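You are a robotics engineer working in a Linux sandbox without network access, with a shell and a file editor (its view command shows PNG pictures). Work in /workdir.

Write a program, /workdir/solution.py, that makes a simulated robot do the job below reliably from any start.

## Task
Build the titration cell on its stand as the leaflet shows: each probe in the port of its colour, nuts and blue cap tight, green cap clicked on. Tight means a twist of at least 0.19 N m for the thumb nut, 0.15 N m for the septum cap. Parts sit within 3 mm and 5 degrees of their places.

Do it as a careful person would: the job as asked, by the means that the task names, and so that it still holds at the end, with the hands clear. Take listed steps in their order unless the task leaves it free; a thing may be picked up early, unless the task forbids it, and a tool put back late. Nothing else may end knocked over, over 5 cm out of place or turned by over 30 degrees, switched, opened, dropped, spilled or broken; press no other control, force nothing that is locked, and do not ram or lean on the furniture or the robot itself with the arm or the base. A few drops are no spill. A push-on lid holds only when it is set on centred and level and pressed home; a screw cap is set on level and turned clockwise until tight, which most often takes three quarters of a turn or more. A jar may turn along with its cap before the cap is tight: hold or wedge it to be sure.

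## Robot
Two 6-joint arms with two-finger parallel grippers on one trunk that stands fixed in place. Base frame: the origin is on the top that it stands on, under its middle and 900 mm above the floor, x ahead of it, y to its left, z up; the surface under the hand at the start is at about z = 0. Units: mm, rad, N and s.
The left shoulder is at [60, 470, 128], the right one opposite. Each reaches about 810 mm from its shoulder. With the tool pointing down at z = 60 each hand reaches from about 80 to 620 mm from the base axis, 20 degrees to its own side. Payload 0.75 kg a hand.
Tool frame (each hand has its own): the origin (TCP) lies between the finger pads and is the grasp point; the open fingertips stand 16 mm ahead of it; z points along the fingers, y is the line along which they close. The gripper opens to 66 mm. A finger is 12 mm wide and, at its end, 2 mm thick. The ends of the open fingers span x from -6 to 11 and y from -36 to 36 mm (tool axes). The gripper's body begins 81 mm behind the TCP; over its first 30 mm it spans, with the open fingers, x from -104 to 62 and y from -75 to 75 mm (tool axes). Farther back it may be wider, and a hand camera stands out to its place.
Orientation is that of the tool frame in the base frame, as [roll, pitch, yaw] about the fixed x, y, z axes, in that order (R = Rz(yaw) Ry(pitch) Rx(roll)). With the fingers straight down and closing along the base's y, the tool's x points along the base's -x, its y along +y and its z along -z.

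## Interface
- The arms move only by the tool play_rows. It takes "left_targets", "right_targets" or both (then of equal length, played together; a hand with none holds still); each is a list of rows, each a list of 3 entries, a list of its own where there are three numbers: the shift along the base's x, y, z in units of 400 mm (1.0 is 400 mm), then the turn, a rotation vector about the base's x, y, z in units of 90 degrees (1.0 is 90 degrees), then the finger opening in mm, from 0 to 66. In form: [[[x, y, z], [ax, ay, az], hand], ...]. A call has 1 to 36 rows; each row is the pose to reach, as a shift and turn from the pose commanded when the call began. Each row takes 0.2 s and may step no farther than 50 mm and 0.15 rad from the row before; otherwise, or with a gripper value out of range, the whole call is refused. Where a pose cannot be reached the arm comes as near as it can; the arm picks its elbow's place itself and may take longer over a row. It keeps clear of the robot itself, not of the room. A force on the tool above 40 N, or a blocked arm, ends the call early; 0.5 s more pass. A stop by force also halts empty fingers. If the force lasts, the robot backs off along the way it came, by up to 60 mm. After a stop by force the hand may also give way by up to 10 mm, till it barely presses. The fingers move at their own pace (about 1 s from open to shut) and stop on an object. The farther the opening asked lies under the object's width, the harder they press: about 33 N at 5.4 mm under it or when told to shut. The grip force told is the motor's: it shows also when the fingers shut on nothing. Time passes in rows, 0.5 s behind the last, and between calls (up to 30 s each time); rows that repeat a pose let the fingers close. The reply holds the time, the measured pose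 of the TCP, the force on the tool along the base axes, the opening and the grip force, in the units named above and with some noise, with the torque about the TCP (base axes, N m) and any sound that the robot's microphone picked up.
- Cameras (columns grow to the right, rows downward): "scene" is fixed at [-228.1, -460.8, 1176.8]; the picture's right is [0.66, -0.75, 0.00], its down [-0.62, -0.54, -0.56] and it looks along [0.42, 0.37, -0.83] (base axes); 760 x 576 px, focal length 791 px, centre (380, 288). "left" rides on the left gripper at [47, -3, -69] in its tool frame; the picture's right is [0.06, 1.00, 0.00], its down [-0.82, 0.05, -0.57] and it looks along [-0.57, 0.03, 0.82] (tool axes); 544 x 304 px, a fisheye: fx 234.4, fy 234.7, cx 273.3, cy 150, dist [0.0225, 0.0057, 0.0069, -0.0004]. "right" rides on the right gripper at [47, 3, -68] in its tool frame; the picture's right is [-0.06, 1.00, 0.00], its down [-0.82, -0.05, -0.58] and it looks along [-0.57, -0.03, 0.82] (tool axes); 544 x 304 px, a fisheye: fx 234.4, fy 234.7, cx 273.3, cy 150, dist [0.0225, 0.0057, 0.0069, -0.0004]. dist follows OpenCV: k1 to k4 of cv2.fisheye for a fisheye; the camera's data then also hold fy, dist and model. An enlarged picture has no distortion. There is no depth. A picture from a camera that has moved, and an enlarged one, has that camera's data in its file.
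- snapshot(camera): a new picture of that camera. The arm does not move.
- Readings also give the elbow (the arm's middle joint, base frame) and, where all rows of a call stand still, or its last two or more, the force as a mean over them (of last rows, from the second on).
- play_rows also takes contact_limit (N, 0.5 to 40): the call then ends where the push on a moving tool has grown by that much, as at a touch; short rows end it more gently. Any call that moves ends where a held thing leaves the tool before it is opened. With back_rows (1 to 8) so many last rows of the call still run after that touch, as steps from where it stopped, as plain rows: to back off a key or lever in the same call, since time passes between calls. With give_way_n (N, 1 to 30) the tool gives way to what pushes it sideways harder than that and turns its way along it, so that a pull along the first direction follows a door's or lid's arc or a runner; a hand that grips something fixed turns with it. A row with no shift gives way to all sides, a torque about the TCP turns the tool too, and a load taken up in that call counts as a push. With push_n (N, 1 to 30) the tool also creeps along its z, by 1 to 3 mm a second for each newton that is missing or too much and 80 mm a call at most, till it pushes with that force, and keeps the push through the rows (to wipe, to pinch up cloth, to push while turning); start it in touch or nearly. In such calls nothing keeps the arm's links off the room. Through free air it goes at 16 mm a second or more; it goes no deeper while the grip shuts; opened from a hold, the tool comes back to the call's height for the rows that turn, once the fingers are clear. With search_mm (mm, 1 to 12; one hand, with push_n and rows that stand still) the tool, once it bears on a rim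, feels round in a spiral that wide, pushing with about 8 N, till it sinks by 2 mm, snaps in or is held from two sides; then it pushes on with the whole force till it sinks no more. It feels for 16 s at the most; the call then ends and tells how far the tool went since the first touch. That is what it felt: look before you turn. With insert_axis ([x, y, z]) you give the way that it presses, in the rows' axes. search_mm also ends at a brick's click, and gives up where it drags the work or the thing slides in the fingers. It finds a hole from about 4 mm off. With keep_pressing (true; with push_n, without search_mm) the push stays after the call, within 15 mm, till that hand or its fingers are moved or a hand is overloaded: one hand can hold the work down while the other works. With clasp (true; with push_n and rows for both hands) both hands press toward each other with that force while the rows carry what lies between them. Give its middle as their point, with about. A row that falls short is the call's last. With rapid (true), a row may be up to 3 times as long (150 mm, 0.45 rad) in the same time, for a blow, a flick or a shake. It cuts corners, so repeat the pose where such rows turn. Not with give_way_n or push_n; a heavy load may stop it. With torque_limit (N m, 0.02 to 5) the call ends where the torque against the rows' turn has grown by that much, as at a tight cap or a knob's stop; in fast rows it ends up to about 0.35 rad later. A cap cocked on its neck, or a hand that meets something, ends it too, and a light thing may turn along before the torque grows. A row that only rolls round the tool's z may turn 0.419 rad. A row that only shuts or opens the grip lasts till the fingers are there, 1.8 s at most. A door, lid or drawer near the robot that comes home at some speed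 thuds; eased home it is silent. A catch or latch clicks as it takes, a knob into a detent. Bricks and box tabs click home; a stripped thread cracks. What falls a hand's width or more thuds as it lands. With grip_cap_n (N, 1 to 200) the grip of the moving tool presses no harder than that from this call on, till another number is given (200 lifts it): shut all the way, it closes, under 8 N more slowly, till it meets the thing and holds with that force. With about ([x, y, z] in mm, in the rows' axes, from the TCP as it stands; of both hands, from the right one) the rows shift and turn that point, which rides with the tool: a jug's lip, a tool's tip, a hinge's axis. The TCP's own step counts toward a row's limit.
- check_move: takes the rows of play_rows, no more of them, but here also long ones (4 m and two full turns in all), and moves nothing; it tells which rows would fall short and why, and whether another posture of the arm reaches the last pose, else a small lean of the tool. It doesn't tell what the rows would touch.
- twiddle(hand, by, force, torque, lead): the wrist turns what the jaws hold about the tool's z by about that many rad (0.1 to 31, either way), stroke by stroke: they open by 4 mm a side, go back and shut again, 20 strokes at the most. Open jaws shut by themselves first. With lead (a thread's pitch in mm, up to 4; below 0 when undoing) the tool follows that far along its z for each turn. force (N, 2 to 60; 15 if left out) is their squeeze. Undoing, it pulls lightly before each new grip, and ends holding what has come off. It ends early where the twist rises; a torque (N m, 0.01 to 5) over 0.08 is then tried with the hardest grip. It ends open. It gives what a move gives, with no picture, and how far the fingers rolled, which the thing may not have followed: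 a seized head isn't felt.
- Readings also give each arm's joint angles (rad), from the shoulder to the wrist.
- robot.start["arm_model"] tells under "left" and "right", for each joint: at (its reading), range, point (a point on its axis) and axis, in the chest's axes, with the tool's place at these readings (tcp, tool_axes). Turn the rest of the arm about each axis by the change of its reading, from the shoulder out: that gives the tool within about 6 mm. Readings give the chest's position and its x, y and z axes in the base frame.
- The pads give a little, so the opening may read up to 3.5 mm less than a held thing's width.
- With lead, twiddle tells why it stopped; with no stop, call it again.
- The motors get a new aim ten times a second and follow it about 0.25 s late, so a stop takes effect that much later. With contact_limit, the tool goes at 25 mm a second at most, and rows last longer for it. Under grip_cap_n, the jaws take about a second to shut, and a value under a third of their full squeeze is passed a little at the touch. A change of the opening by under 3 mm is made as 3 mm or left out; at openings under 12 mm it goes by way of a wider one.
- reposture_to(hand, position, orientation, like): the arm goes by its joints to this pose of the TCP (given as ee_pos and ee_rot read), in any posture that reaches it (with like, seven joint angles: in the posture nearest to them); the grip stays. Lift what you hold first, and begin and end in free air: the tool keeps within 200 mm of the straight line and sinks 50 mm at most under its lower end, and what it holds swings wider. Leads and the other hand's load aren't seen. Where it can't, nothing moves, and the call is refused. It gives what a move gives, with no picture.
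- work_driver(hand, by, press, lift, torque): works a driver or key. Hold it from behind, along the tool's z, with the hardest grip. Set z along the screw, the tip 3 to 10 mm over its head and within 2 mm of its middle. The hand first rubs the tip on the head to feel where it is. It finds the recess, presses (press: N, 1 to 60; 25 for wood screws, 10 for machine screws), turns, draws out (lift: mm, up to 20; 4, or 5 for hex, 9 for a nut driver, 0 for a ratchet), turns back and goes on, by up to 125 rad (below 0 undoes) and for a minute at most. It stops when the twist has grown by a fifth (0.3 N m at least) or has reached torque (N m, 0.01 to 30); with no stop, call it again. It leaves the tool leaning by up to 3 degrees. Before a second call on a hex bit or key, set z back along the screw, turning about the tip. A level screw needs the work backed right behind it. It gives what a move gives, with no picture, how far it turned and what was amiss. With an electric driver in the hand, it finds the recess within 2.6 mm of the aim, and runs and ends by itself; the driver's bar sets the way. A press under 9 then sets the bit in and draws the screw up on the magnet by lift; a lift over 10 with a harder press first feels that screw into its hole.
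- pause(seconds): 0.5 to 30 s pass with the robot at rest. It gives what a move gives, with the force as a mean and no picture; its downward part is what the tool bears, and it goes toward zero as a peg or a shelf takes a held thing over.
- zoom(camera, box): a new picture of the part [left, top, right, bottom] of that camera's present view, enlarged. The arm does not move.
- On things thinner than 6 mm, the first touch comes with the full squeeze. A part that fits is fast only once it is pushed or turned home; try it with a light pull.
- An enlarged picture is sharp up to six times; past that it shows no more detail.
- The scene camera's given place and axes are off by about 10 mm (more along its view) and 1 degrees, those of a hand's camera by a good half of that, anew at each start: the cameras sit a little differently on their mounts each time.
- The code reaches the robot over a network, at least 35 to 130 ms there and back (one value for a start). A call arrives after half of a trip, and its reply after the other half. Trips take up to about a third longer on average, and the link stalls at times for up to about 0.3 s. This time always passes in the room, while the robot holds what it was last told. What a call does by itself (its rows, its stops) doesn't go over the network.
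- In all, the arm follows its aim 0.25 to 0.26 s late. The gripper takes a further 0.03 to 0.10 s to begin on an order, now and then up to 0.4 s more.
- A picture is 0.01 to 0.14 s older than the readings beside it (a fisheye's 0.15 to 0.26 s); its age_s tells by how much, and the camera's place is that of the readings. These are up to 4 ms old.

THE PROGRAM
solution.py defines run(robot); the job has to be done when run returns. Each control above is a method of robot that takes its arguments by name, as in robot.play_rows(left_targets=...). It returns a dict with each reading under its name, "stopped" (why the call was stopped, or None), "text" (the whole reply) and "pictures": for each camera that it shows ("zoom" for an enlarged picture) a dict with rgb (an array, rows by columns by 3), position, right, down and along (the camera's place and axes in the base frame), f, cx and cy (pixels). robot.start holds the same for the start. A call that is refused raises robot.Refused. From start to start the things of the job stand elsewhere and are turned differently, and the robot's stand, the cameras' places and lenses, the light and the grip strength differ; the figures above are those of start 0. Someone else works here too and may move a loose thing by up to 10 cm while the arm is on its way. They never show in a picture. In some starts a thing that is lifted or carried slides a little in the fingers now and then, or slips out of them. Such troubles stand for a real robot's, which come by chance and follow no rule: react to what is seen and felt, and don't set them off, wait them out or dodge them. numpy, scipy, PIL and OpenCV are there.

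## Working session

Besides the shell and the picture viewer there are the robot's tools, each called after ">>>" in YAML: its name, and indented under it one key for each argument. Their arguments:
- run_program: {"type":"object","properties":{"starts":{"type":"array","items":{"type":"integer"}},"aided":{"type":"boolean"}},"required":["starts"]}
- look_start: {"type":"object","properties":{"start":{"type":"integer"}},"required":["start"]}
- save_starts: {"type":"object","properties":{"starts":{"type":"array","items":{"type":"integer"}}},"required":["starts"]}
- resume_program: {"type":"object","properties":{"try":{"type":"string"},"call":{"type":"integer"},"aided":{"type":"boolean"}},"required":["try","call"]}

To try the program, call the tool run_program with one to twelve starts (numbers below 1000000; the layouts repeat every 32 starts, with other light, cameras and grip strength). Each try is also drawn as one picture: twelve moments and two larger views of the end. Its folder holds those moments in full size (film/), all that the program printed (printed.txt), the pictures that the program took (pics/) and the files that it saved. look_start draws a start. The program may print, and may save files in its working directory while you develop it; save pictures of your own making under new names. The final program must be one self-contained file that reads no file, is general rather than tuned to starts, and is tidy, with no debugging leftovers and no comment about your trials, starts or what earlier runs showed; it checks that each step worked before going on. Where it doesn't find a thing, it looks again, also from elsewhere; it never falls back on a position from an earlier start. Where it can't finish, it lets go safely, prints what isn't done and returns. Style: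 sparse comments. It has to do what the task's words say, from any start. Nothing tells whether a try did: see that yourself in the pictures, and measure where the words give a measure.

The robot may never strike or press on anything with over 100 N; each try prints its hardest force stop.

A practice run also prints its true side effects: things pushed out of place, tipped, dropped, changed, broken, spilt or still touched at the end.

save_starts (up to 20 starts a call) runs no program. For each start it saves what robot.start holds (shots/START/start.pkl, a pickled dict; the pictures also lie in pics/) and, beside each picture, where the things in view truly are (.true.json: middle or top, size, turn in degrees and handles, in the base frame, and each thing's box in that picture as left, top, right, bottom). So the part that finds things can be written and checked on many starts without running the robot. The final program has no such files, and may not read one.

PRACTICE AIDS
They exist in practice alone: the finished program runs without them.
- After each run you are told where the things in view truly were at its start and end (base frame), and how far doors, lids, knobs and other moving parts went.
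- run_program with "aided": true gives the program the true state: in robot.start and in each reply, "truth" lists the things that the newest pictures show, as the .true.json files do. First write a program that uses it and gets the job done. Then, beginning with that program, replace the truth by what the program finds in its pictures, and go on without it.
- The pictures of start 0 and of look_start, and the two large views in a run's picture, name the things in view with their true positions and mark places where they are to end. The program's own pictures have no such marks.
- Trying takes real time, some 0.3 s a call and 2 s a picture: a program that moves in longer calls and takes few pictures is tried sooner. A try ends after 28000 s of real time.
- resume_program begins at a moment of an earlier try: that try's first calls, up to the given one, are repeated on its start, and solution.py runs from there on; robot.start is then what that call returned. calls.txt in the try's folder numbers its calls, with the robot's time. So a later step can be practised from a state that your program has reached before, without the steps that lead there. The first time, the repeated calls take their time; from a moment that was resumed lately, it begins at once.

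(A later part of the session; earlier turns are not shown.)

```bash
cd /workdir; cat src/00_geom* src/10_shapes* src/15_parts*
```

```text
"""Builds the titration cell. Units: mm, rad, N. A twist is (rotation, shift)."""
from collections import namedtuple
from contextlib import suppress
from dataclasses import dataclass, replace
from functools import cache
from itertools import islice, product, takewhile

import cv2
import numpy as np
from scipy.spatial import ConvexHull
from scipy.spatial.transform import Rotation

cv2.setNumThreads(1)
DEG = np.pi / 180
EX, EY, EZ = np.eye(3)
norm = np.linalg.norm


class Trouble(Exception):
    """A step did not work."""


# ---------------------------------------------------------------- geometry

def unit(v):
    return v / np.maximum(norm(v, axis=-1, keepdims=True), 1e-12)


def dot(a, b):
    return (a * b).sum(-1)


def cross(a, b):
    return a[..., [1, 2, 0]] * b[..., [2, 0, 1]] - a[..., [2, 0, 1]] * b[..., [1, 2, 0]]


def wrap(angle):
    return (angle + np.pi) % (2 * np.pi) - np.pi


def polar(radius, angle, z=0.0):
    return np.array([radius * np.cos(angle), radius * np.sin(angle), z])


def pose(shift=(0, 0, 0), turn=None):
    T = np.eye(4)
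    T[:3, 3] = shift
    if turn is not None:
        T[:3, :3] = cv2.Rodrigues(np.asarray(turn, float))[0]
    return T


def rot(turn):
    return pose(turn=turn)


def exp(twist):
    return pose(twist[3:], twist[:3])


def log(T):
    return np.concatenate([Rotation.from_matrix(T[:3, :3]).as_rotvec(), T[:3, 3]])


def inv(T):
    out = np.eye(4)
    out[:3, :3] = T[:3, :3].T
    out[:3, 3] = -T[:3, 3] @ T[:3, :3]
    return out


def carry(T, points):
    return np.asarray(points) @ T[:3, :3].T + T[:3, 3]


def adjoint(T):
    x, y, z = T[:3, 3]
    out = np.zeros((6, 6))
    out[:3, :3] = out[3:, 3:] = T[:3, :3]
    out[3:, :3] = np.array([[0, -z, y], [z, 0, -x], [-y, x, 0]]) @ T[:3, :3]
    return out


def angle_between(a, b):
    return np.arccos(np.clip(unit(a) @ unit(b), -1, 1))


def swing(a, b):
    """The shortest turn that takes direction a to direction b."""
    return unit(cross(a, b)) * angle_between(a, b)


def yaw_of(T):
    return np.arctan2(T[1, 0], T[0, 0])


def thin(count, most):
    return np.linspace(0, count - 1, min(count, most)).round().astype(int)


# ---------------------------------------------------------------- shapes

def tint(r, g, b, enough):
    """Colour step from outside to inside of an edge, scaled so that 1 is a clear edge."""
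    return np.array([r, g, b]) / enough


RED, ORANGE = tint(1, -.5, -.5, .09), tint(1, -.2, -.8, .09)
YELLOW, GREEN = tint(.55, .45, -1, .09), tint(-.8, 1, -.2, .06)
BLUE, BEIGE = tint(-.7, -.3, 1, .07), tint(.55, .45, -1, .016)
BLACK, GREY = tint(-1, -1, -1, .27), tint(-1, -1, -1, .15)
STEEL, SLATE = tint(-1, -.9, -.5, .1), tint(-1, -.8, .6, .06)
WHITE, GLASS = tint(1, 1, 1, .07), tint(-1, .85, 0, .02)


def circle(radius, z, at=(0, 0), n=48):
    a = np.arange(n) * 2 * np.pi / n
    return np.c_[at[0] + radius * np.cos(a), at[1] + radius * np.sin(a), np.full(n, float(z))]


def rim(radius, z, colour, at=(0, 0), out=(1, 0), faces=((0, 1), (0, -1))):
    """Edge samples of a circle, by default a painted one. Directions are (outward, upward)."""
    n = int(np.clip(radius * 3, 16, 96))
    radial = circle(1, 0, n=n)
    out, n1, n2 = (unit(radial * r + EZ * up) for r, up in (out, *faces))
    return np.stack([circle(radius, z, at, n), cross(EZ, radial) * 8 * radius / n, out, n1, n2,
                     np.tile(colour, (n, 1))], 1)


class Solid:
    """A convex body, perhaps with a bore. Each edge sample holds its point, its stretch of
    the edge, the outward direction, the normals of its two faces and its colour step."""

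    def __init__(self, corners, colour=None, rough=None, bore=0, lip=(0, 0), at=(0, 0)):
        self.corners = np.array(corners if rough is None else rough, float)
        self.colour, self.bore, self.at = colour, bore, np.array(at)
        self.hull = ConvexHull(self.corners)
        self.planes = np.unique(self.hull.equations.round(5), axis=0)
        self.low, self.high = self.corners.min(0), self.corners.max(0)
        self.middle = (self.low + self.high) / 2
        self.radius = norm(self.corners - self.middle, axis=1).max()
        self.edges = np.zeros((0, 6, 3))
        if colour is not None:
            self.edges = np.concatenate([self.sample_edges(ConvexHull(corners)), *self.lips(lip)])

    def sample_edges(self, hull):
        face = np.repeat(np.arange(len(hull.simplices)), 3)
        side = np.tile(np.arange(3), len(hull.simplices))
        other = hull.neighbors[face, side]
        n1, n2 = hull.equations[face, :3], hull.equations[other, :3]
        a, b = (hull.points[hull.simplices[face, (side + k) % 3]] for k in (1, 2))
        rows = np.flatnonzero((face < other) & (dot(n1, n2) < 1 - 1e-6))
        count = np.ceil(norm(b - a, axis=1)[rows] / np.clip(self.radius / 16, 1.2, 12))
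        share = np.concatenate([(np.arange(c) + .5) / c for c in count])[:, None]
        i = np.repeat(rows, count.astype(int))
        stretch = (b - a)[i] / np.repeat(count, count.astype(int))[:, None]
        return np.stack([a[i] + share * (b - a)[i], stretch, unit(n1 + n2)[i],
                         n1[i], n2[i], np.tile(self.colour, (len(i), 1))], 1)

    def lips(self, bevels):
        """The edges of the bore's bevels at its lower and upper end."""
        return [rim(self.bore + wider, z, self.colour, self.at, np.add(*faces), faces)
                for end, up, bevel in zip((self.low[2], self.high[2]), (-1, 1), bevels) if self.bore
                for wider, z, *faces in ((0, end - up * bevel, (-1, 0), (-1, up)),
                                         (bevel, end, (-1, up), (0, up)))]

    def hides(self, points, eye, grow, behind=False):
        """Which lines from the points to the eye pass through the body."""
        ray = eye - points
        depth = points @ self.planes[:, :3].T + self.planes[:, 3] - grow
        rate = ray @ self.planes[:, :3].T
        t = -depth / np.where(abs(rate) < 1e-9, 1e-9, rate)
        enter = np.maximum(np.where(rate < 0, t, -9).max(1), np.where(behind, -9, 0))
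        leave = np.minimum(np.where(rate >= 0, t, 9).min(1), 1)
        hit = enter < leave
        if self.bore:
            ends = [norm(points[:, :2] + ray[:, :2] * t[:, None] - self.at, axis=1)
                    for t in (enter, leave)]
            hit &= np.maximum(*ends) > self.bore - grow + (grow < 0) * .6
        return hit

    def distance(self, points):
        """How far the points lie outside the body (at least), below zero inside it."""
        out = (points @ self.planes[:, :3].T + self.planes[:, 3]).max(1)
        return np.maximum(out, self.bore - norm(points[:, :2] - self.at, axis=1)) if self.bore else out

    def surface(self, step):
        out = []
        for a, b, c in self.corners[self.hull.simplices]:
            n = int(max(norm(a - b), norm(b - c), norm(c - a)) / step * 1.5) + 1
            i, j = np.nonzero(np.add.outer(np.arange(n + 1), np.arange(n + 1)) <= n)
            out.append(a + np.outer(i / n, b - a) + np.outer(j / n, c - a))
        out = np.vstack([self.corners, *out])
        if self.bore:
            out = out[norm(out[:, :2] - self.at, axis=1) > self.bore]
        return out[np.unique((out / step).round(), axis=0, return_index=True)[1]]


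def lathe(profile, colour=None, at=(0, 0), **more):
    fine, rough = (np.vstack([circle(r, z, at, n) for r, z in profile])
                   for n in (48, 24 if profile[0][0] > 20 else 12))
    return Solid(fine, colour, rough, at=at, **more)


def drum(radius, z0, z1, bevel, colour=None, **more):
    return lathe([(radius - bevel, z0), (radius, z0 + bevel), (radius, z1 - bevel),
                  (radius - bevel, z1)], colour, **more)


def block(xs, ys, zs, colour=None, bevel=0.0, place=np.eye(4)):
    corners = np.array(list(product(xs, ys, zs)), float)
    inward = np.sign(corners.mean(0) - corners) * bevel
    return Solid(carry(place, np.vstack([corners + inward * (1 - e) for e in np.eye(3)])), colour)


class Shape:
    """Solids and painted edges. turn is the angle after which it looks alike (0: round)."""

    def __init__(self, solids, marks=(), turn=0.0, trim=None):
        self.solids, self.turn = solids, turn
        self.edges = np.concatenate([s.edges for s in solids] + list(marks))
        if trim:
            self.edges = self.edges[trim(self.edges[:, 0])]
        self.corners = np.vstack([s.corners for s in solids])
        self.middle = (self.corners.min(0) + self.corners.max(0)) / 2
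        self.radius = norm(self.corners - self.middle, axis=1).max()
        self.width, self.height = 2 * self.corners[:, 0].max(), self.corners[:, 2].max()

    @cache
    def surface(self, step):
        return np.vstack([solid.surface(step) for solid in self.solids])

    def distance(self, points):
        return np.min([solid.distance(points) for solid in self.solids], axis=0)

    def outline(self, eye, most):
        """Visible edge points, the normals of their planes of sight, their colour steps."""
        point, along, out, n1, n2, colour = self.edges.transpose(1, 0, 2)
        sight = unit(eye - point)
        keep = np.flatnonzero(dot(n1, sight) * dot(n2, sight) < 0)
        length = np.cumsum(norm(cross(along[keep], sight[keep]), axis=1))
        keep = keep[np.unique(np.searchsorted(length, np.linspace(0, length[-1:].sum(), most)[1:-1]))] \
            if len(keep) else keep
        for solid in self.solids:
            alike = (colour[keep] == solid.colour).all(1) & (dot(n1[keep], n2[keep]) > -.99)
            keep = keep[~solid.hides(point[keep], eye, -.35, alike)]
        normal = unit(cross(along[keep], sight[keep]))
        return point[keep], normal * np.sign(dot(normal, out[keep]))[:, None], colour[keep]


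# ---------------------------------------------------------------- the parts

DECK, HEAD_HEIGHT, ROD_TOP, PLATE, RACK_TOP = 36.0, 125.0, 153.0, 14.4, 74.5
RODS = [polar(66, a * DEG)[:2] for a in (90, 210, 330)]
PORTS = {name: polar(30, a * DEG)[:2] for name, a in
         (("electrode", 45), ("drying tube", 135), ("dosing tip", 225), ("drain tube", 315))}
SLOTS = {"drain tube": (-75, 80, 8), "drying tube": (-25, 80, 61),
         "dosing tip": (25, 80, 8), "electrode": (75, 80, 8)}


def stand_shape():
    solids = [block((-80, 80), (-85, 85), (0, DECK), BEIGE, 3.8),
              lathe([(46.2, DECK), (46.2, DECK + 6)], SLATE, bore=39.2, lip=(0, 2))]
    solids += [lathe([(3, DECK), (3, ROD_TOP - 2), (1.8, ROD_TOP)], STEEL, at) for at in RODS]
    return Shape(solids, turn=2 * np.pi)


def head_shape():
    plan = np.array([carry(rot(a * DEG * EZ), [x, y, 0])[:2] for a in (0, 120, 240)
                     for x, y in ((3.2, 77.6), (-3.2, 77.6), (8.6, 74.4), (-8.6, 74.4), (0, -53))])
    plate = Solid([(x, y, z) for x, y in plan for z in (0, PLATE)], GREY)
    marks = []
    for at, colour, inner in zip(PORTS.values(), (BLUE, GREEN, YELLOW, RED), (7.5, 8.5, 6, 6)):
        marks += [rim(inner + 4, PLATE, colour, at), rim(inner, PLATE, colour, at, (-1, 0))]
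    return Shape([plate, drum(10.5, PLATE - 1, 32, .8)], marks, 2 * np.pi)


def rack_shape():
    legs = [block((x - 3.8, x + 3.8), (60.3, 99.7), (3, 60), GREY) for x in (-101, 101)]
    return Shape([block((-125, 125), (-110, 110), (0, 3), GREY),
                  block((-104.8, 104.8), (60.3, 99.7), (59, RACK_TOP), GREY, 1), *legs], turn=2 * np.pi)


def glass_shape(colour):
    return Shape([lathe([(29.2, 19), (47.2, 40), (47.2, 81.3)], colour),
                  lathe([(29.2, 0), (29.2, 19)], colour)])


def cross_shape():
    turns = np.eye(4), rot(EZ * np.pi / 2)
    return Shape([block((-18.3, 18.3), (-4.3, 4.3), (9.5, 11.5), WHITE, .9, T) for T in turns]
                 + [block((-19, 19), (-5, 5), (0, 9), None, 1, T) for T in turns], turn=np.pi / 2)


def tube_probe(colour):
    return Shape([lathe([(7.05, 66), (7.05, 108.5), (5.55, 110)], colour), drum(2, 0, 66, .5)])


def drying_tube_shape():
    solids = [lathe([(12.1, 16.2), (12.1, 26.7)], GREEN), lathe([(12.1, 26.7), (12.1, 67)], ORANGE),
              drum(12, 66.8, 71, .1), drum(8.7, 71, 80, .5), drum(6.5, 0, 16, .5)]
    return Shape(solids, [rim(12.1, z, colour, out=(0, 1), faces=((1, 0), (-1, 0)))
                          for z, colour in ((26.7, GREEN), (66.9, ORANGE))])


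SHAPES = {
    "stand": stand_shape(),
    "rack": rack_shape(),
    "head": head_shape(),
    "seal ring": Shape([drum(50, 7, 12, .6, ORANGE, bore=39), drum(42.6, 0, 7, .6, ORANGE, bore=39)]),
    "centring ring": Shape([drum(38.8, 0, 16, 1, BLACK, bore=30.65, lip=(1.45, 1.45))]),
    "glass": glass_shape(GLASS),
    "blue cap": Shape([drum(15.65, 0, 21.2, 1, BLUE)], [rim(5.4, 21.2, BLACK)]),
    "green cap": Shape([lathe([(12, 0), (12.4, .5), (12.4, 13.3), (10.6, 15.1)], GREEN),
                        drum(3, 15, 19, .8, GREEN)]),
    "septum": Shape([drum(9.7, 6.1, 14, .7, RED), drum(6.1, 0, 6.1, 1.1, RED)]),
    "nut": Shape([drum(13.2, 6, 17, .85, BLACK), drum(7, 0, 6, .3)], [rim(3.3, 17, BLACK)]),
    "cross": cross_shape(),
    "drain tube": tube_probe(RED),
    "dosing tip": tube_probe(YELLOW),
    "electrode": Shape([lathe([(8, 66), (8, 107), (6.9, 108.1)], BLUE), drum(4.8, 108, 118, .8),
                        drum(5, 0, 66, .5)]),
    "drying tube": drying_tube_shape(),
}
```

```bash
cd /workdir; cat src/20_vision* src/25_robot* src/30_belief*
```

```text
# ---------------------------------------------------------------- pictures

def balance_of(rgb):
    """Gains that turn the table, the most common bright surface, grey."""
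    pixels = cv2.blur(rgb, (5, 5))[::4, ::4].reshape(-1, 3).astype(float) + 1
    level = pixels.mean(1)
    pixels = pixels[(level > np.percentile(level, 55)) & (pixels.max(1) < 252)]
    return 1 / np.median(pixels / pixels.mean(1, keepdims=True), axis=0)


class Picture:
    def __init__(self, data, balance):
        axes = np.array([data["right"], data["down"], data["along"]]).T
        self.stated = pose(data["position"], Rotation.from_matrix(axes).as_rotvec())
        self.f = data["f"]
        self.centre = np.array([data["cx"], data["cy"]]) - .5
        self.size = np.array(data["rgb"].shape[1::-1])
        image = data["rgb"].astype(np.float32) * balance.astype(np.float32)
        self.levels = [cv2.GaussianBlur(image, (0, 0), .6)]
        for _ in range(4):
            self.levels.append(cv2.pyrDown(self.levels[-1]))

    def pixel(self, points):
        return points[..., :2] / np.maximum(points[..., 2:], 1) * self.f + self.centre

    def inside(self, uv, border=3):
        return ((uv > border) & (uv < self.size - border)).all(-1)

    def sample(self, uv, level=0):
        grid = (uv.reshape(len(uv), -1, 2) / 2 ** level).astype(np.float32, copy=False)
        out = cv2.remap(self.levels[level], grid, None, cv2.INTER_LINEAR,
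                        borderMode=cv2.BORDER_REPLICATE)
        return out.reshape(*uv.shape[:-1], 3)

    def project(self, T, points, normals):
        """Pixels, outward picture normals and pixels per mm of edge points."""
        points, normals = carry(T, points), (normals @ T[:3, :3].T)[:, :2]
        length = np.maximum(norm(normals, axis=1), 1e-6)
        return self.pixel(points), normals / length[:, None], self.f / np.maximum(points[:, 2], 1) / length

    def support(self, uv, normals, colours, gap):
        """How clearly (-1 to 1) each edge shows at each of its places uv[edge, place]."""
        level = int(np.clip(np.log2(gap), 0, 4))
        across = (normals[:, None] * gap).astype(np.float32)
        inner, outer = self.sample(uv - across, level), self.sample(uv + across, level)
        step = ((inner - outer) @ colours[:, :, None].astype(np.float32))[..., 0]
        return np.clip(step / (2 * (inner[..., 1] + outer[..., 1]) + 40), -1, 1)

    def find_edges(self, uv, normals, colours, reach):
        """Offsets along the normals to the best edges, and their strengths."""
        offsets = np.arange(-reach - 2, reach + 2.1, .5)
        line = uv[:, None] + normals[:, None] * offsets[:, None]
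        along = normals[:, None, ::-1] * (1, -1)
        profile = sum(self.sample(line + along * k) for k in (-1.2, 0, 1.2)) / 3
        step = ((profile[:, :-4] - profile[:, 4:]) @ colours[:, :, None])[..., 0]
        step /= 2 * profile.mean((1, 2))[:, None] + 20
        left, middle, right = step[:, :-2], step[:, 1:-1], step[:, 2:]
        offsets = offsets[3:-3]
        strength = np.where((middle >= left) & (middle > right), middle, 0).clip(0)
        best = np.arange(len(uv)), (np.sqrt(strength) * np.exp(-.7 * (offsets / reach) ** 2)).argmax(1)
        bend = np.minimum(left - 2 * middle + right, -1e-9)[best]
        return offsets[best[1]] + np.clip(.25 * (left - right)[best] / bend, -.5, .5), strength[best]


def in_view(picture, T, points, blockers):
    """Which points of a thing at T (camera frame) show in the picture."""
    points = carry(T, points)
    seen = picture.inside(picture.pixel(points)) & (points[:, 2] > 15)
    length = dot(points, points)

    def passes(body, place, grow):
        middle = carry(place, body.middle)
        miss = points * np.clip(points @ middle / length, 0, 1)[:, None] - middle
        return seen & (dot(miss, miss) < (body.radius + grow) ** 2)

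    for shape, place, grow in blockers:
        if seen.any() and passes(shape, place, grow).any():
            back = inv(place)
            for solid in shape.solids:
                near = passes(solid, place, grow)
                if near.any():
                    seen[near] = ~solid.hides(carry(back, points[near]), back[:3, 3], grow)
    return seen


class Match:
    """Fit of a shape to a picture, from a guess T (camera frame) with covariance spread."""

    def __init__(self, picture, shape, T, spread, blockers):
        self.picture, self.shape, self.guess, self.blockers = picture, shape, T, blockers
        self.spread = spread + np.diag([1e-10] * 3 + [1e-6] * 3)
        self.prior = np.linalg.inv(self.spread)
        self.twist, self.info = np.zeros(6), np.zeros((6, 6))
        self.score = self.shown = self.count = self.surprise = 0
        if not self.gather():
            return
        reach = self.shift()
        for k in range(6):
            if k in (0, 3) and not self.gather():
                return
            self.refine(max(1.5, reach * .62 ** k))
        self.surprise = self.twist @ self.prior @ self.twist

    @property
    def T(self):
        return self.guess @ exp(self.twist)

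    def gather(self):
        edges = self.shape.outline(inv(self.T)[:3, 3], 260)
        seen = in_view(self.picture, self.T, edges[0], self.blockers)
        self.points, self.normals, self.colours = (e[seen] for e in edges)
        self.count, self.shown = seen.sum(), seen.sum() / max(len(seen), 1)
        return self.count >= 12

    def lay_out(self):
        uv, normals, scale = self.picture.project(self.T, self.points, self.normals)
        return uv, normals, scale, np.c_[cross(self.points, self.normals), self.normals] * scale[:, None]

    def shift(self):
        """Slides the outline over the picture, in several sizes or turns if these are in doubt.
        Returns how far its edges may still be off."""
        uv, normals, _, J = self.lay_out()
        slide = np.linalg.solve(normals.T @ normals + np.eye(2) * .01, normals.T @ J)
        root = np.linalg.cholesky(self.spread)
        _, doubts, modes = np.linalg.svd((J - normals @ slide) @ root / np.sqrt(len(J)), full_matrices=False)
        count = min(int(doubts[0] / 1.5), 4)
        mode = root @ modes[0] * (count > 0)
        doubts[0] /= 2 * count + 1
        reach, spread = np.clip(2.5 * norm(doubts), 2.5, 9), self.spread - np.outer(mode, mode) * .9
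        cover = slide @ spread @ slide.T + np.eye(2) * .5
        span = np.minimum(3.5 * np.sqrt(np.diag(cover)), 110)
        if span.max() < 5 and not count:
            return max(reach, span.max())
        gap = np.clip(span.max() / 14, 1.3, min(4, np.ptp(uv, axis=0).max() / 7 + 1.3))
        gap = max(gap, doubts[0]) if count else gap
        steps = [np.arange(-(s // gap), s // gap + 1) * gap for s in span]
        grid = np.stack(np.meshgrid(*steps), -1).reshape(-1, 2)
        i, weight, best = thin(len(uv), 70), np.linalg.inv(cover), -np.inf
        for k in np.arange(-count, count + 1) * 2.8 / (count + .5):
            uv, normals, _ = self.picture.project(self.guess @ exp(mode * k), self.points[i], self.normals[i])
            score = self.picture.support(uv[:, None] + grid, normals, self.colours[i], gap).mean(0)
            score -= .008 * (dot(grid @ weight, grid) + k * k)
            if score.max() > best:
                best, self.twist = score.max(), mode * k + spread @ slide.T @ weight @ grid[score.argmax()]
        return max(reach, 1.5 * gap)

    def refine(self, reach):
        uv, normals, scale, J = self.lay_out()
        offset, strength = self.picture.find_edges(uv, normals, self.colours, reach)
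        noise = np.hypot(max(.25, reach / 6), .1 * scale)
        trust = np.clip(strength, 0, 1) * (strength > .3) / noise ** 2 * min(1, 24 / len(uv))
        # A seventh unknown takes up that edges show a little outside or inside their places.
        J = np.c_[J, np.hypot(.2, .08 * scale)]
        prior = np.eye(7)
        prior[:6, :6] = self.prior
        step = np.zeros(7)
        for k in range(5):
            miss = offset - J @ step
            weight = trust / (1 + (miss / np.maximum(2 * noise, reach / (k + 1))) ** 2) ** 2
            H = J.T @ (J * weight[:, None])
            step = np.linalg.solve(H + prior, J.T @ (weight * offset) - prior[:, :6] @ self.twist)
        self.twist = self.twist + step[:6]
        self.info = H[:6, :6] - np.outer(H[6, :6], H[6, :6]) / (H[6, 6] + 1)
        self.miss = (offset - J @ step) / scale
        self.fits = np.clip(strength / .7, 0, 1) * (abs(offset - J @ step) < np.maximum(.8, .4 * scale))
        self.score = self.fits.mean()


# ---------------------------------------------------------------- the robot's build

SIDES = {"left": 1, "right": -1}
SIGNS = {"left": np.array([-1, 1, 1, -1, 1, -1]), "right": np.ones(6)}
AXES = np.array([EZ, EY, EY, EZ, EY, EZ])
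LINKS = np.array([(0, 0, 0), (0, 0, 0), (59.55, 0, 300), (0, 0, 200), (0, 0, 100), (0, 0, 199.8)])
# The joints' range for the left arm. The robot's body limits the waist; a straight wrist is singular.
LOWEST = np.array([-1.335, -1.7, .5, -2.5, .2, -2.95])
HIGHEST = np.array([1.13, 1.19, 3.0, 2.5, 2.1, 2.95])
SPARE = np.array([.025, .1, .1, .1, .14, .15])
DOWN = np.diag([-1.0, 1, -1, 1])
TIP = 16.0


def shoulder(side):
    return np.array([60.0, 470.0 * SIDES[side], 128.0])


def chain(side, q):
    frames, T = [], pose(shoulder(side))
    for link, axis, angle in zip(LINKS, AXES, q):
        T = T @ pose(link, axis * angle)
        frames.append(T)
    return np.array(frames)


def joint_twists(frames, about=np.zeros(3)):
    axes = (frames[:, :3, :3] @ AXES[:, :, None])[..., 0]
    return np.vstack([axes.T, cross(axes, about - frames[:, :3, 3]).T])


def gravity_load(frames):
    """The torque (N m) that the arm's own weight puts on each joint."""
    load = np.zeros(6)
    for link, at, newtons in ((1, (20, 0, 200), 8), (2, (0, 0, 150), 6), (5, (-8, 0, -130), 9)):
        load[:link + 1] -= joint_twists(frames, carry(frames[link], at))[5, :link + 1] * newtons / 1000
    return load


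def solve_joints(side, T):
    """Joint angles with the elbow up, or None out of reach."""
    x, y, z = carry(T, [0, 0, -LINKS[5, 2]]) - shoulder(side)
    upper, fore, crook = norm(LINKS[2]), 300.0, np.arctan2(LINKS[2, 0], LINKS[2, 2])
    bend = (x * x + y * y + z * z - upper ** 2 - fore ** 2) / (2 * upper * fore)
    if abs(bend) >= 1:
        return None
    bend, waist = np.arccos(bend), np.arctan2(y, x)
    lean = np.arctan2(np.hypot(x, y), z) - np.arctan2(fore * np.sin(bend), upper + fore * np.cos(bend))
    R = (rot(EZ * waist) @ rot(EY * (lean + bend)))[:3, :3].T @ T[:3, :3]
    twist, pitch = np.arctan2(R[1, 2], R[0, 2]), np.arccos(np.clip(R[2, 2], -1, 1))
    roll = yaw_of((rot(EZ * twist) @ rot(EY * pitch))[:3, :3].T @ R)
    return np.array([waist, lean - crook, bend + crook, twist, pitch, roll])


def pose_miss(T, goal):
    """Turn and shift from T to goal, in the base's axes."""
    return np.concatenate([log(goal @ inv(T))[:3], goal[:3, 3] - T[:3, 3]])


def follow(side, q, goal, part=np.eye(4), any_yaw=False):
    """Joint angles near q that bring part, a pose in the tool frame, to goal."""
    scale = np.array([200, 200, 0 if any_yaw else 200, 1, 1, 1])
    for _ in range(3):
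        frames = chain(side, q)
        T = frames[-1] @ part
        miss = pose_miss(T, goal)
        if any_yaw:
            miss[:3] = swing(T[:3, 2], goal[:3, 2])
        J = joint_twists(frames, T[:3, 3]) * scale[:, None]
        q = q + np.linalg.solve(J.T @ J + np.eye(6) * 9, J.T @ (miss * scale))
    return q


def reach(side, place):
    return norm((place - shoulder(side))[..., :2], axis=-1)


def joint_travel(a, b):
    """About how far (mm) any part of the arm goes between two postures."""
    turn = b - a
    return norm(turn * (550, 450, 330, 200, 150, 110))


def posture(side, radius, bearing, z, tilt=0.0, roll=0.0):
    """Joint angles for a tool that leans outward from the shoulder by tilt."""
    place = shoulder(side) * (1, 1, 0) + polar(radius, bearing, z)
    return solve_joints(side, pose(place, EZ * bearing) @ rot(-EY * tilt) @ DOWN @ rot(EZ * roll))


def finger(width, side, back=-30):
    """A finger from its tip back to z = back."""
    tip = np.array([(x, y, TIP) for x in (-1.5, 8.6) for y in (-.12, 1.08)])
    root = np.array([(x, y, -30) for x in (-18.2, 18.4) for y in (4.6, 19.8)])
    corners = np.vstack([tip, tip + (root - tip) * (TIP - back) / (TIP + 30)])
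    return (corners + EY * width / 2) * (1, side, 1)


def fingertips(width):
    return Shape([Solid(finger(width, side), BLACK) for side in (1, -1)], trim=lambda p: p[:, 2] > -22)


@cache
def finger_shapes(width):
    roots = [block((-28, 25), side * (width / 2 + np.array([6, 30])), (-82, -50)) for side in (1, -1)]
    return Shape([Solid(finger(width, side, -52)) for side in (1, -1)] + roots)


def strut(a, b, radius):
    a, b = np.array(a, float), np.array(b, float)
    ends = np.vstack([circle(radius, z, n=8) for z in (0, norm(b - a))])
    return Solid(carry(pose(a, swing(EZ, b - a)), ends))


HAND = Shape([block((-29, 23), (-75, 75), (-104, -81)), block((-32, 36), (-40, 40), (-205, -100)),
              block((-104, -30), (-25, 25), (-152, -98)), block((22, 64), (-16, 16), (-112, -66))])
FOREARM = Shape([block((-28, 28), (-48, 48), (-30, 70)), block((-25, 25), (-34, 34), (70, 315))])
UPPER_ARM = Shape([block((-30, 30), (-55, 55), (-25, 60)), block((-20, 20), (-25, 25), (60, 270)),
                   block((-20, 85), (-42, 42), (270, 325))])
FOOT = Shape([lathe([(112, 0), (112, 22), (72, 45), (66, 180)], at=(8, 0)),
              block((-205, -60), (-48, 48), (0, 45))])
MAST = Shape([drum(48, 0, 75, 1, at=(8, 0)), strut((8, 0, 60), (-153, 5, 568), 26),
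              strut((-153, 5, 568), (-105, 10, 690), 45), block((-160, -40), (-85, 95), (650, 740))])


# ---------------------------------------------------------------- what is believed

def spread(tilt=0.0, yaw=0.0, side=0.0, up=0.0):
    return np.array([tilt * DEG, tilt * DEG, yaw * DEG, side, side, up])


class Belief:
    """One Kalman filter over the errors of the arms, the cameras and the places of all things."""
    SIZE = 200

    def __init__(self):
        self.P = np.zeros((self.SIZE, self.SIZE))
        self.members, self.used = [], 0

    def enrol(self, member, size):
        member.index = slice(self.used, self.used + size)
        self.used += size
        self.members.append(member)

    def relate(self, frame, thing):
        """The thing's pose in the frame, and how its error (own axes) hangs on the state."""
        T = thing.T
        J = adjoint(inv(T)) @ (thing.jacobian() - frame.jacobian())
        return inv(frame.T) @ T, J

    def correct(self, J, info, pull):
        """Takes in a measure of J x, in information form."""
        PJ = self.P @ J.T
        mix = np.linalg.inv(np.eye(len(J)) + info @ J @ PJ)
        change = PJ @ mix @ pull
        self.P -= PJ @ mix @ info @ PJ.T
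        # Large corrections leave errors of second order behind.
        self.P = (self.P + self.P.T) / 2 + np.diag((.04 * change) ** 2)
        for member in self.members:
            member.nudge(change[member.index])

    def blend(self, index, rows, sigma=0.0):
        """Replaces the errors at index by rows @ state plus fresh noise."""
        self.P[index] = rows @ self.P
        self.P[:, index] = self.P @ rows.T
        self.P[index, index] += np.diag(np.ones(len(rows)) * sigma ** 2)


class Ground:
    T, base = np.eye(4), None

    def jacobian(self):
        return np.zeros((6, Belief.SIZE))


GROUND = Ground()


class Frame:
    """An uncertain pose relative to a parent."""

    def __init__(self, belief, parent=GROUND, local=np.eye(4), sigma=0.0):
        self.belief = belief
        belief.enrol(self, 6)
        self.reset(parent, local, sigma)

    @property
    def T(self):
        return self.parent.T @ self.local

    def jacobian(self):
        J = self.parent.jacobian()
        J[:, self.index] += adjoint(self.T)
        return J

    def nudge(self, change):
        self.local = self.local @ exp(change)

    def loosen(self, sigma, keep=1.0):
        self.belief.blend(self.index, np.eye(Belief.SIZE)[self.index] * keep, sigma)

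    def reset(self, parent, local, sigma):
        self.parent, self.local = parent, local
        self.loosen(sigma, 0.0)

    def attach(self, parent):
        self.local, J = self.belief.relate(parent, self)
        self.belief.blend(self.index, J)
        self.parent = parent

    def rides_on(self, frame):
        return self.parent is frame or isinstance(self.parent, Frame) and self.parent.rides_on(frame)
```

```bash
cd /workdir; cat src/35_world*
```

```text
class Limb:
    """An arm's true pose: its readings, the offsets and sag of its joints, and what these leave over."""
    DOUBT = np.r_[np.array([1.3, 1.3, 1.3, 2, 2, 2]) * DEG, 0, .002, .004, .01, .01, 0]
    SLOP = spread(.25, .25, 1.2, 1.2)

    def __init__(self, belief, side):
        self.side, self.errors, self.width = side, np.zeros(12), 66.0
        belief.enrol(self, 12)
        belief.blend(self.index, np.zeros((12, Belief.SIZE)), self.DOUBT)
        self.read(np.zeros(6))
        self.tool = Frame(belief, self, sigma=self.SLOP)
        self.mount = Frame(belief, self.tool)
        self.last_look = None

    def read(self, q):
        self.q, self.load = q, gravity_load(chain(self.side, q))
        self.nudge(0)

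    def nudge(self, change):
        self.errors = self.errors + change
        self.angles = self.q + self.errors[:6] + self.errors[6:] * self.load
        self.frames = chain(self.side, self.angles)
        self.T = self.frames[-1]

    def jacobian(self):
        J, twists = GROUND.jacobian(), joint_twists(self.frames)
        J[:, self.index] = np.hstack([twists, twists * self.load])
        return J

    def as_read(self, angles):
        return angles - self.errors[:6] - self.errors[6:] * gravity_load(chain(self.side, angles))

    def allows(self, angles, spare=SPARE):
        if angles is None:
            return False
        q = (angles - self.errors[:6]) * (SIDES[self.side], 1, 1, 1, 1, 1)
        return (q > LOWEST + spare).all() and (q < HIGHEST - spare).all()

    def age(self):
        """What a picture told of the leftover error fades as the arm moves away."""
        if self.last_look is not None:
            moved = pose_miss(self.last_look, self.T)
            keep = np.exp(-(norm(moved[3:]) + 200 * norm(moved[:3]) + 1) / 600)
            self.tool.local = exp(log(self.tool.local) * keep)
            self.tool.loosen(self.SLOP * np.sqrt(1 - keep ** 2), keep)
        self.last_look = self.T

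    def bodies(self):
        return [(UPPER_ARM, self.frames[1]), (FOREARM, self.frames[2]), (HAND, self.tool.T)]


class Thing(Frame):
    def __init__(self, belief, kind):
        super().__init__(belief)
        self.kind, self.shape = kind, SHAPES[kind]
        self.known, self.snapped, self.credit = False, False, 0
        self.origin, self.haunts = None, {}

    @property
    def fitted(self):
        return isinstance(self.parent, Thing) and self.parent.kind != "rack"

    @property
    def middle(self):
        return carry(self.T, self.shape.middle)

    @property
    def base(self):
        """The lowest of the things that carry it."""
        return self.parent.base if isinstance(self.parent, Thing) else self

    def unsettle(self):
        """Allows for its having been nudged."""
        lift = .02 if self.kind in ("stand", "rack") else 1
        self.loosen(spread(4 * lift, 5 * (self.shape.turn > 0), 5, 2.5 * lift))


LEAFLET_LEAN = 30 * DEG
LEAFLET = Shape([Solid([(x, y, z) for x in (-213, 213)
                        for y, z in ((-4, 0), (150, 267), (157, 265), (195, 0))])])
# How dark the leaflet is printed, in squares of 17 mm.
LEAFLET_PRINT = np.array([list(row) for row in (
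    "244544444443311111111110 233444344443322111221111 211243124422244113431232 "
    "111212343224413334314511 135423675225423555324521 256523444335424656424521 "
    "333323234423334455433321 322242114521254224642211 237411231212322253213411 "
    "136411452125732397225511 135311452356654676424521 322231221344455556522311 "
    "321251011521112234542111 113111015940011126874101 115210015851001017984000 "
    "013211025651000017774000 114431112321111123333111 ").split()], np.float32)
TABLE = np.array([(x, y, 0.0) for x in range(60, 900, 160) for y in range(-640, 641, 160)])

# Round stand-ins by which the large things are found before their turn is known.
BLOBS = {kind: Shape([drum(radius, 0, height, .1, colour)]) for kind, radius, height, colour in
         (("stand", 92, 30, BEIGE), ("rack", 130, 4, GREY), ("head", 60, 14, GREY))}
BLOBS["glass"] = glass_shape(GREEN * 7)
LOADED_RACK = Shape(SHAPES["rack"].solids, [SHAPES[kind].edges + np.outer(np.eye(6)[0], slot)
                                            for kind, slot in SLOTS.items()], 2 * np.pi)
# How much of its outline a thing has to show to be found.
NEEDED = dict.fromkeys(SHAPES, .72) | {"stand": .55, "rack": .62, "head": .65, "glass": .48}


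class World:
    """Where everything is, as far as the pictures have shown."""

    def __init__(self):
        self.belief = Belief()
        self.limbs = {side: Limb(self.belief, side) for side in SIDES}
        self.scene, self.camera = Frame(self.belief), Frame(self.belief)
        self.things = [Thing(self.belief, kind) for kind in SHAPES for _ in range(3 if kind == "nut" else 1)]
        self.leaflet, self.leaflet_score = None, .45
        self.balance, self.picture, self.source = {}, None, None

    def __getitem__(self, kind):
        return next(thing for thing in self.things if thing.kind == kind)

    def group(self, thing):
        return [other for other in self.things if other is thing or other.rides_on(thing)]

    def declare(self, thing, known):
        for member in self.group(thing):
            member.known, member.credit = known, 1

    def marker(self, thing):
        """What a thing is best known by: the stand hides under its head."""
        return self["head"] if self["head"].fitted and thing is self["stand"] else thing

    def fixtures(self):
        out = [(MAST, np.eye(4))] + [(FOOT, pose(shoulder(side) * (1, 1, 0))) for side in SIDES]
        return out + ([] if self.leaflet is None else [(LEAFLET, self.leaflet)])

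    def take_in(self, source, data):
        """Makes a picture the present one."""
        first = source not in self.balance
        if first:
            self.balance[source] = balance_of(data["rgb"])
        self.picture, self.source = Picture(data, self.balance[source]), source
        stated = self.picture.stated
        if source == "scene":
            if first:
                self.scene.reset(GROUND, stated, np.r_[np.full(3, .7 * DEG), 8, 8, 13])
            self.camera.reset(self.scene, np.eye(4), np.r_[np.full(3, 1e-4), .1, .1, .5])
            return
        limb = self.limbs[source]
        if first:
            limb.stated_mount = inv(chain(source, limb.q)[-1]) @ stated
            limb.mount.reset(limb.tool, limb.stated_mount, np.r_[np.full(3, .4 * DEG), 4.5, 4, 7.5])
        limb.read(follow(source, limb.q, stated @ inv(limb.stated_mount)))
        limb.age()
        self.camera.reset(limb.mount, np.eye(4), np.r_[np.full(3, 3e-4), .05, .05, .05])

    def blockers(self, thing):
        out = [(shape, T, 8) for shape, T in self.fixtures()]
        for side, limb in self.limbs.items():
            own = side == self.source
            out += [(shape, T, 8) for shape, T in limb.bodies()[:1 if own else 3]]
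            out.append((finger_shapes(round(limb.width)), limb.tool.T, .5 if own else 3))
        out += [(other.shape, other.T, -.5 if other.parent is thing or thing.parent is other else 1)
                for other in self.things if other.known and other is not thing
                and (thing.kind, other.kind) != ("cross", "glass")]
        back = inv(self.camera.T)
        return [(shape, back @ T, grow) for shape, T, grow in out]

    def match(self, frame, shape, blockers, doubt=0.0):
        T, J = self.belief.relate(self.camera, frame)
        return Match(self.picture, shape, T, J @ self.belief.P @ J.T + np.diag(np.ones(6) * doubt ** 2), blockers)

    def accept(self, frame, match):
        T, J = self.belief.relate(self.camera, frame)
        offset = log(inv(T) @ match.guess)
        floor = .08 + .25 * T[2, 3] / match.picture.f
        blur = np.linalg.inv(np.eye(6) + match.info * spread(.15, .1, floor, floor) ** 2)
        pull = (match.info + match.prior) @ match.twist + match.info @ offset
        self.belief.correct(J, blur @ match.info, blur @ pull)

    def see_fingers(self):
        limb = self.limbs[self.source]
        match = self.match(limb.tool, fingertips(limb.width), [])
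        if match.score > .78 and match.surprise < 30:
            self.accept(limb.tool, match)
        return match

    def track(self, thing):
        """Looks for a known thing where it is believed to be; a loose one that is missing there loses credit."""
        match = self.match(thing, thing.shape, self.blockers(thing))
        vague = np.sqrt(np.diag(match.spread)[3:].sum()) > 15
        needed = NEEDED[thing.kind] - (.08 if vague else .17 * (thing.kind != "glass"))
        match.seen = match.score > needed and match.surprise < 30 and match.shown > (.4 if vague else .15)
        match.missed = not match.seen and match.shown > .4
        if match.seen:
            self.accept(thing, match)
            thing.credit = np.clip(thing.credit + 1, 0, 3)
        elif match.shown > .7 and match.score < needed - .1 and thing.parent is GROUND and len(self.group(thing)) == 1:
            thing.credit -= 1
        return match

    def track_all(self):
        """Tracks the things that show most clearly first."""
        known = [thing for thing in self.things if thing.known and not self.hidden(thing)]
        return {thing: self.track(thing) for thing in sorted(
            known, key=lambda t: (t.kind in ("stand", "glass", "cross"), -t.shape.radius))}

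    def hidden(self, thing):
        """Glass shows too faintly between the fingers, and it distorts what lies under it."""
        if thing.kind == "glass":
            return thing.parent is not GROUND and not thing.fitted or self["seal ring"].fitted
        cover = {"centring ring": "glass", "cross": "seal ring", "septum": "blue cap"}.get(thing.kind)
        return cover and thing.fitted and self[cover].fitted

    def ground_at(self, thing, place):
        """Height at which a thing rests at a place, and the doubt of its pose there."""
        rack, size = self["rack"], thing.shape.width / 2
        if rack.known and thing is not rack:
            outside = (abs(carry(inv(rack.T), place)[:2]) - (125, 110)).max()
            if outside < -size - 10:
                return 4.0, spread(.3, 0, 0, .3)
            if outside < size + 10:
                return 2.0, spread(min(8, 110 / size), 0, 0, 2)
        return 0.0, spread(.15, 0, 0, .2)

    def scan(self, shape, cells, reach, step):
        """Poses on the table, within reach of the cells, at which the picture looks most like the shape."""
        picture, back, found = self.picture, inv(self.camera.T), []
        side = np.arange(-reach, reach + step / 2, step)
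        shifts = np.stack(np.meshgrid(side, side, [0]), -1).reshape(-1, 3)
        for cell in cells:
            middle = cell + EZ * shape.middle[2]
            slides = picture.pixel(carry(back, middle + shifts))
            if not picture.inside(slides).any() or carry(back, middle)[2] < 60:
                continue
            slides = (slides - picture.pixel(carry(back, middle))).astype(np.float32)
            for yaw in np.arange(0, shape.turn + 1e-3, 2 * step / shape.radius):
                T = back @ pose(cell, EZ * yaw)
                points, normals, colours = shape.outline(inv(T)[:3, 3], 24 + int(shape.radius / 4))
                uv, normals, scale = picture.project(T, points, normals)
                uv = uv.astype(np.float32)[:, None] + slides
                score = picture.support(uv, normals, colours, max(1, .6 * step * np.median(scale)))
                score = score.mean(0).reshape(len(side), -1)
                peaks = np.flatnonzero((score == cv2.dilate(score, np.ones((7, 7)))) & (score > .2))
                found += [(score.flat[i], cell + shifts[i], yaw) for i in peaks]
        return [entry[1:] for entry in sorted(found, key=lambda entry: -entry[0])[:200]]

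    def is_free(self, thing, place):
        """Whether the thing could stand there without being inside another."""
        height = 1.5 if thing.shape.width > 70 else 8
        points = place + np.vstack([circle(.3 * thing.shape.width, height, n=6), height * EZ])
        others = [(t.shape, t.T) for t in self.things if t.known and t is not thing] + self.fixtures()
        return not any(norm(carry(T, shape.middle) - place) < shape.radius + thing.shape.radius
                       and shape.distance(carry(inv(T), points)).min() < 0 for shape, T in others)

    def discover(self, thing, cells=TABLE):
        """Searches the present picture for a thing whose place is not known."""
        marker = self.marker(thing)
        offset = inv(thing.T) @ marker.T
        shape = LOADED_RACK if thing.kind == "rack" else marker.shape
        blockers, back = self.blockers(thing), inv(self.camera.T)
        step, reach = np.clip(shape.radius / 6, 2.8, 7.5), 80
        probes = shape.surface(8)[thin(len(shape.surface(8)), 30)]

        def best(found, count):
            return list(islice(((place, yaw) for place, yaw in found if self.is_free(marker, place) and in_view(
                self.picture, back @ pose(place, EZ * yaw), probes, blockers).mean() > .4), count))

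        blob = BLOBS.get(marker.kind)
        found = self.scan(blob or shape, cells + EZ * offset[2, 3], reach, blob.radius / 5 if blob else step)
        if blob and shape.turn:
            found = self.scan(shape, [place for place, _ in best(found, 3)], blob.radius / 2.5, step)
        matches = []
        for place, yaw in best(found, 6):
            height, doubt = self.ground_at(thing, place)
            T = pose(place + EZ * height, EZ * yaw)
            ray = inv(back @ T)[:3, 3] * .02
            wide = np.diag((doubt + spread(1, 5 * (shape.turn > 0), step * .7, 1)) ** 2)
            wide[3:, 3:] += np.outer(ray, ray)
            match = Match(self.picture, shape, back @ T, wide, blockers)
            matches.append((match.score * min(1, .5 + match.shown), match, T, doubt))
        score, match, T, doubt = max(matches, key=lambda entry: entry[0], default=(0,) * 4)
        if score < NEEDED[marker.kind]:
            return False
        thing.reset(GROUND, T @ inv(offset), doubt + spread(0, 15 * (shape.turn > 0), 80, 0))
        self.accept(marker, match)
        if thing.kind == "rack":
            for kind, slot in SLOTS.items():
                if self[kind].parent is GROUND:
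                    self[kind].reset(thing, pose(slot), spread(1, 0, 1, .3))
                    self[kind].haunts[thing] = pose(slot)
        self.declare(thing, True)
        return True

    def discover_all(self):
        for thing in self.things:
            if thing.parent is GROUND and thing.kind not in SLOTS and not (thing.known and thing.credit >= 0):
                self.discover(thing)

    def recover(self, thing):
        """Searches the present picture for a lost thing in the seats where it has been or was to go."""
        last = thing.T
        for parent, local in thing.haunts.items():
            thing.reset(parent, local, spread(2, 8 * (thing.shape.turn > 0), 1.5, 3))
            match = self.match(thing, thing.shape, self.blockers(thing))
            if match.score > NEEDED[thing.kind] - .08 and match.shown > .3 and match.surprise < 30:
                self.accept(thing, match)
                self.declare(thing, True)
                return True
            thing.reset(GROUND, last, 0.0)
        return False

    def find_leaflet(self):
        """Slides the leaflet's print over planes that lean as it does."""
        picture, back = self.picture, inv(self.camera.T)
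        rows, columns = LEAFLET_PRINT.shape
        across, up = np.meshgrid(np.arange(-700, 700, 8.67), (rows - np.arange(rows)) * 17.46)
        for yaw, depth in product(np.radians([a + b for a in (-90, 90) for b in range(-24, 25, 3)]),
                                  range(-900, 900, 8)):
            T = rot(EZ * yaw) @ pose(EY * depth)
            if not 150 < T[0, 3] < 900 or inv(back @ T)[:3, 3] @ (0, -np.cos(LEAFLET_LEAN), .5) < 100:
                continue
            points = np.stack([across, up * np.sin(LEAFLET_LEAN), up * np.cos(LEAFLET_LEAN)], -1)
            uv = picture.pixel(carry(back @ T, points))
            dark = -picture.sample(uv, int(np.clip(np.log2(12 * picture.f / norm((back @ T)[:3, 3])), 0, 4))).sum(-1)
            dark = np.maximum(dark - np.percentile(dark, 30), 0) ** .5
            for half in (0, 1):
                score = cv2.matchTemplate(dark[:, half::2].copy(), LEAFLET_PRINT ** .5, cv2.TM_CCOEFF_NORMED)[0]
                if score.max() > self.leaflet_score:
                    middle = across[0, half::2][score.argmax():][:columns].mean()
                    self.leaflet, self.leaflet_score = T @ pose(EX * middle), score.max()
```

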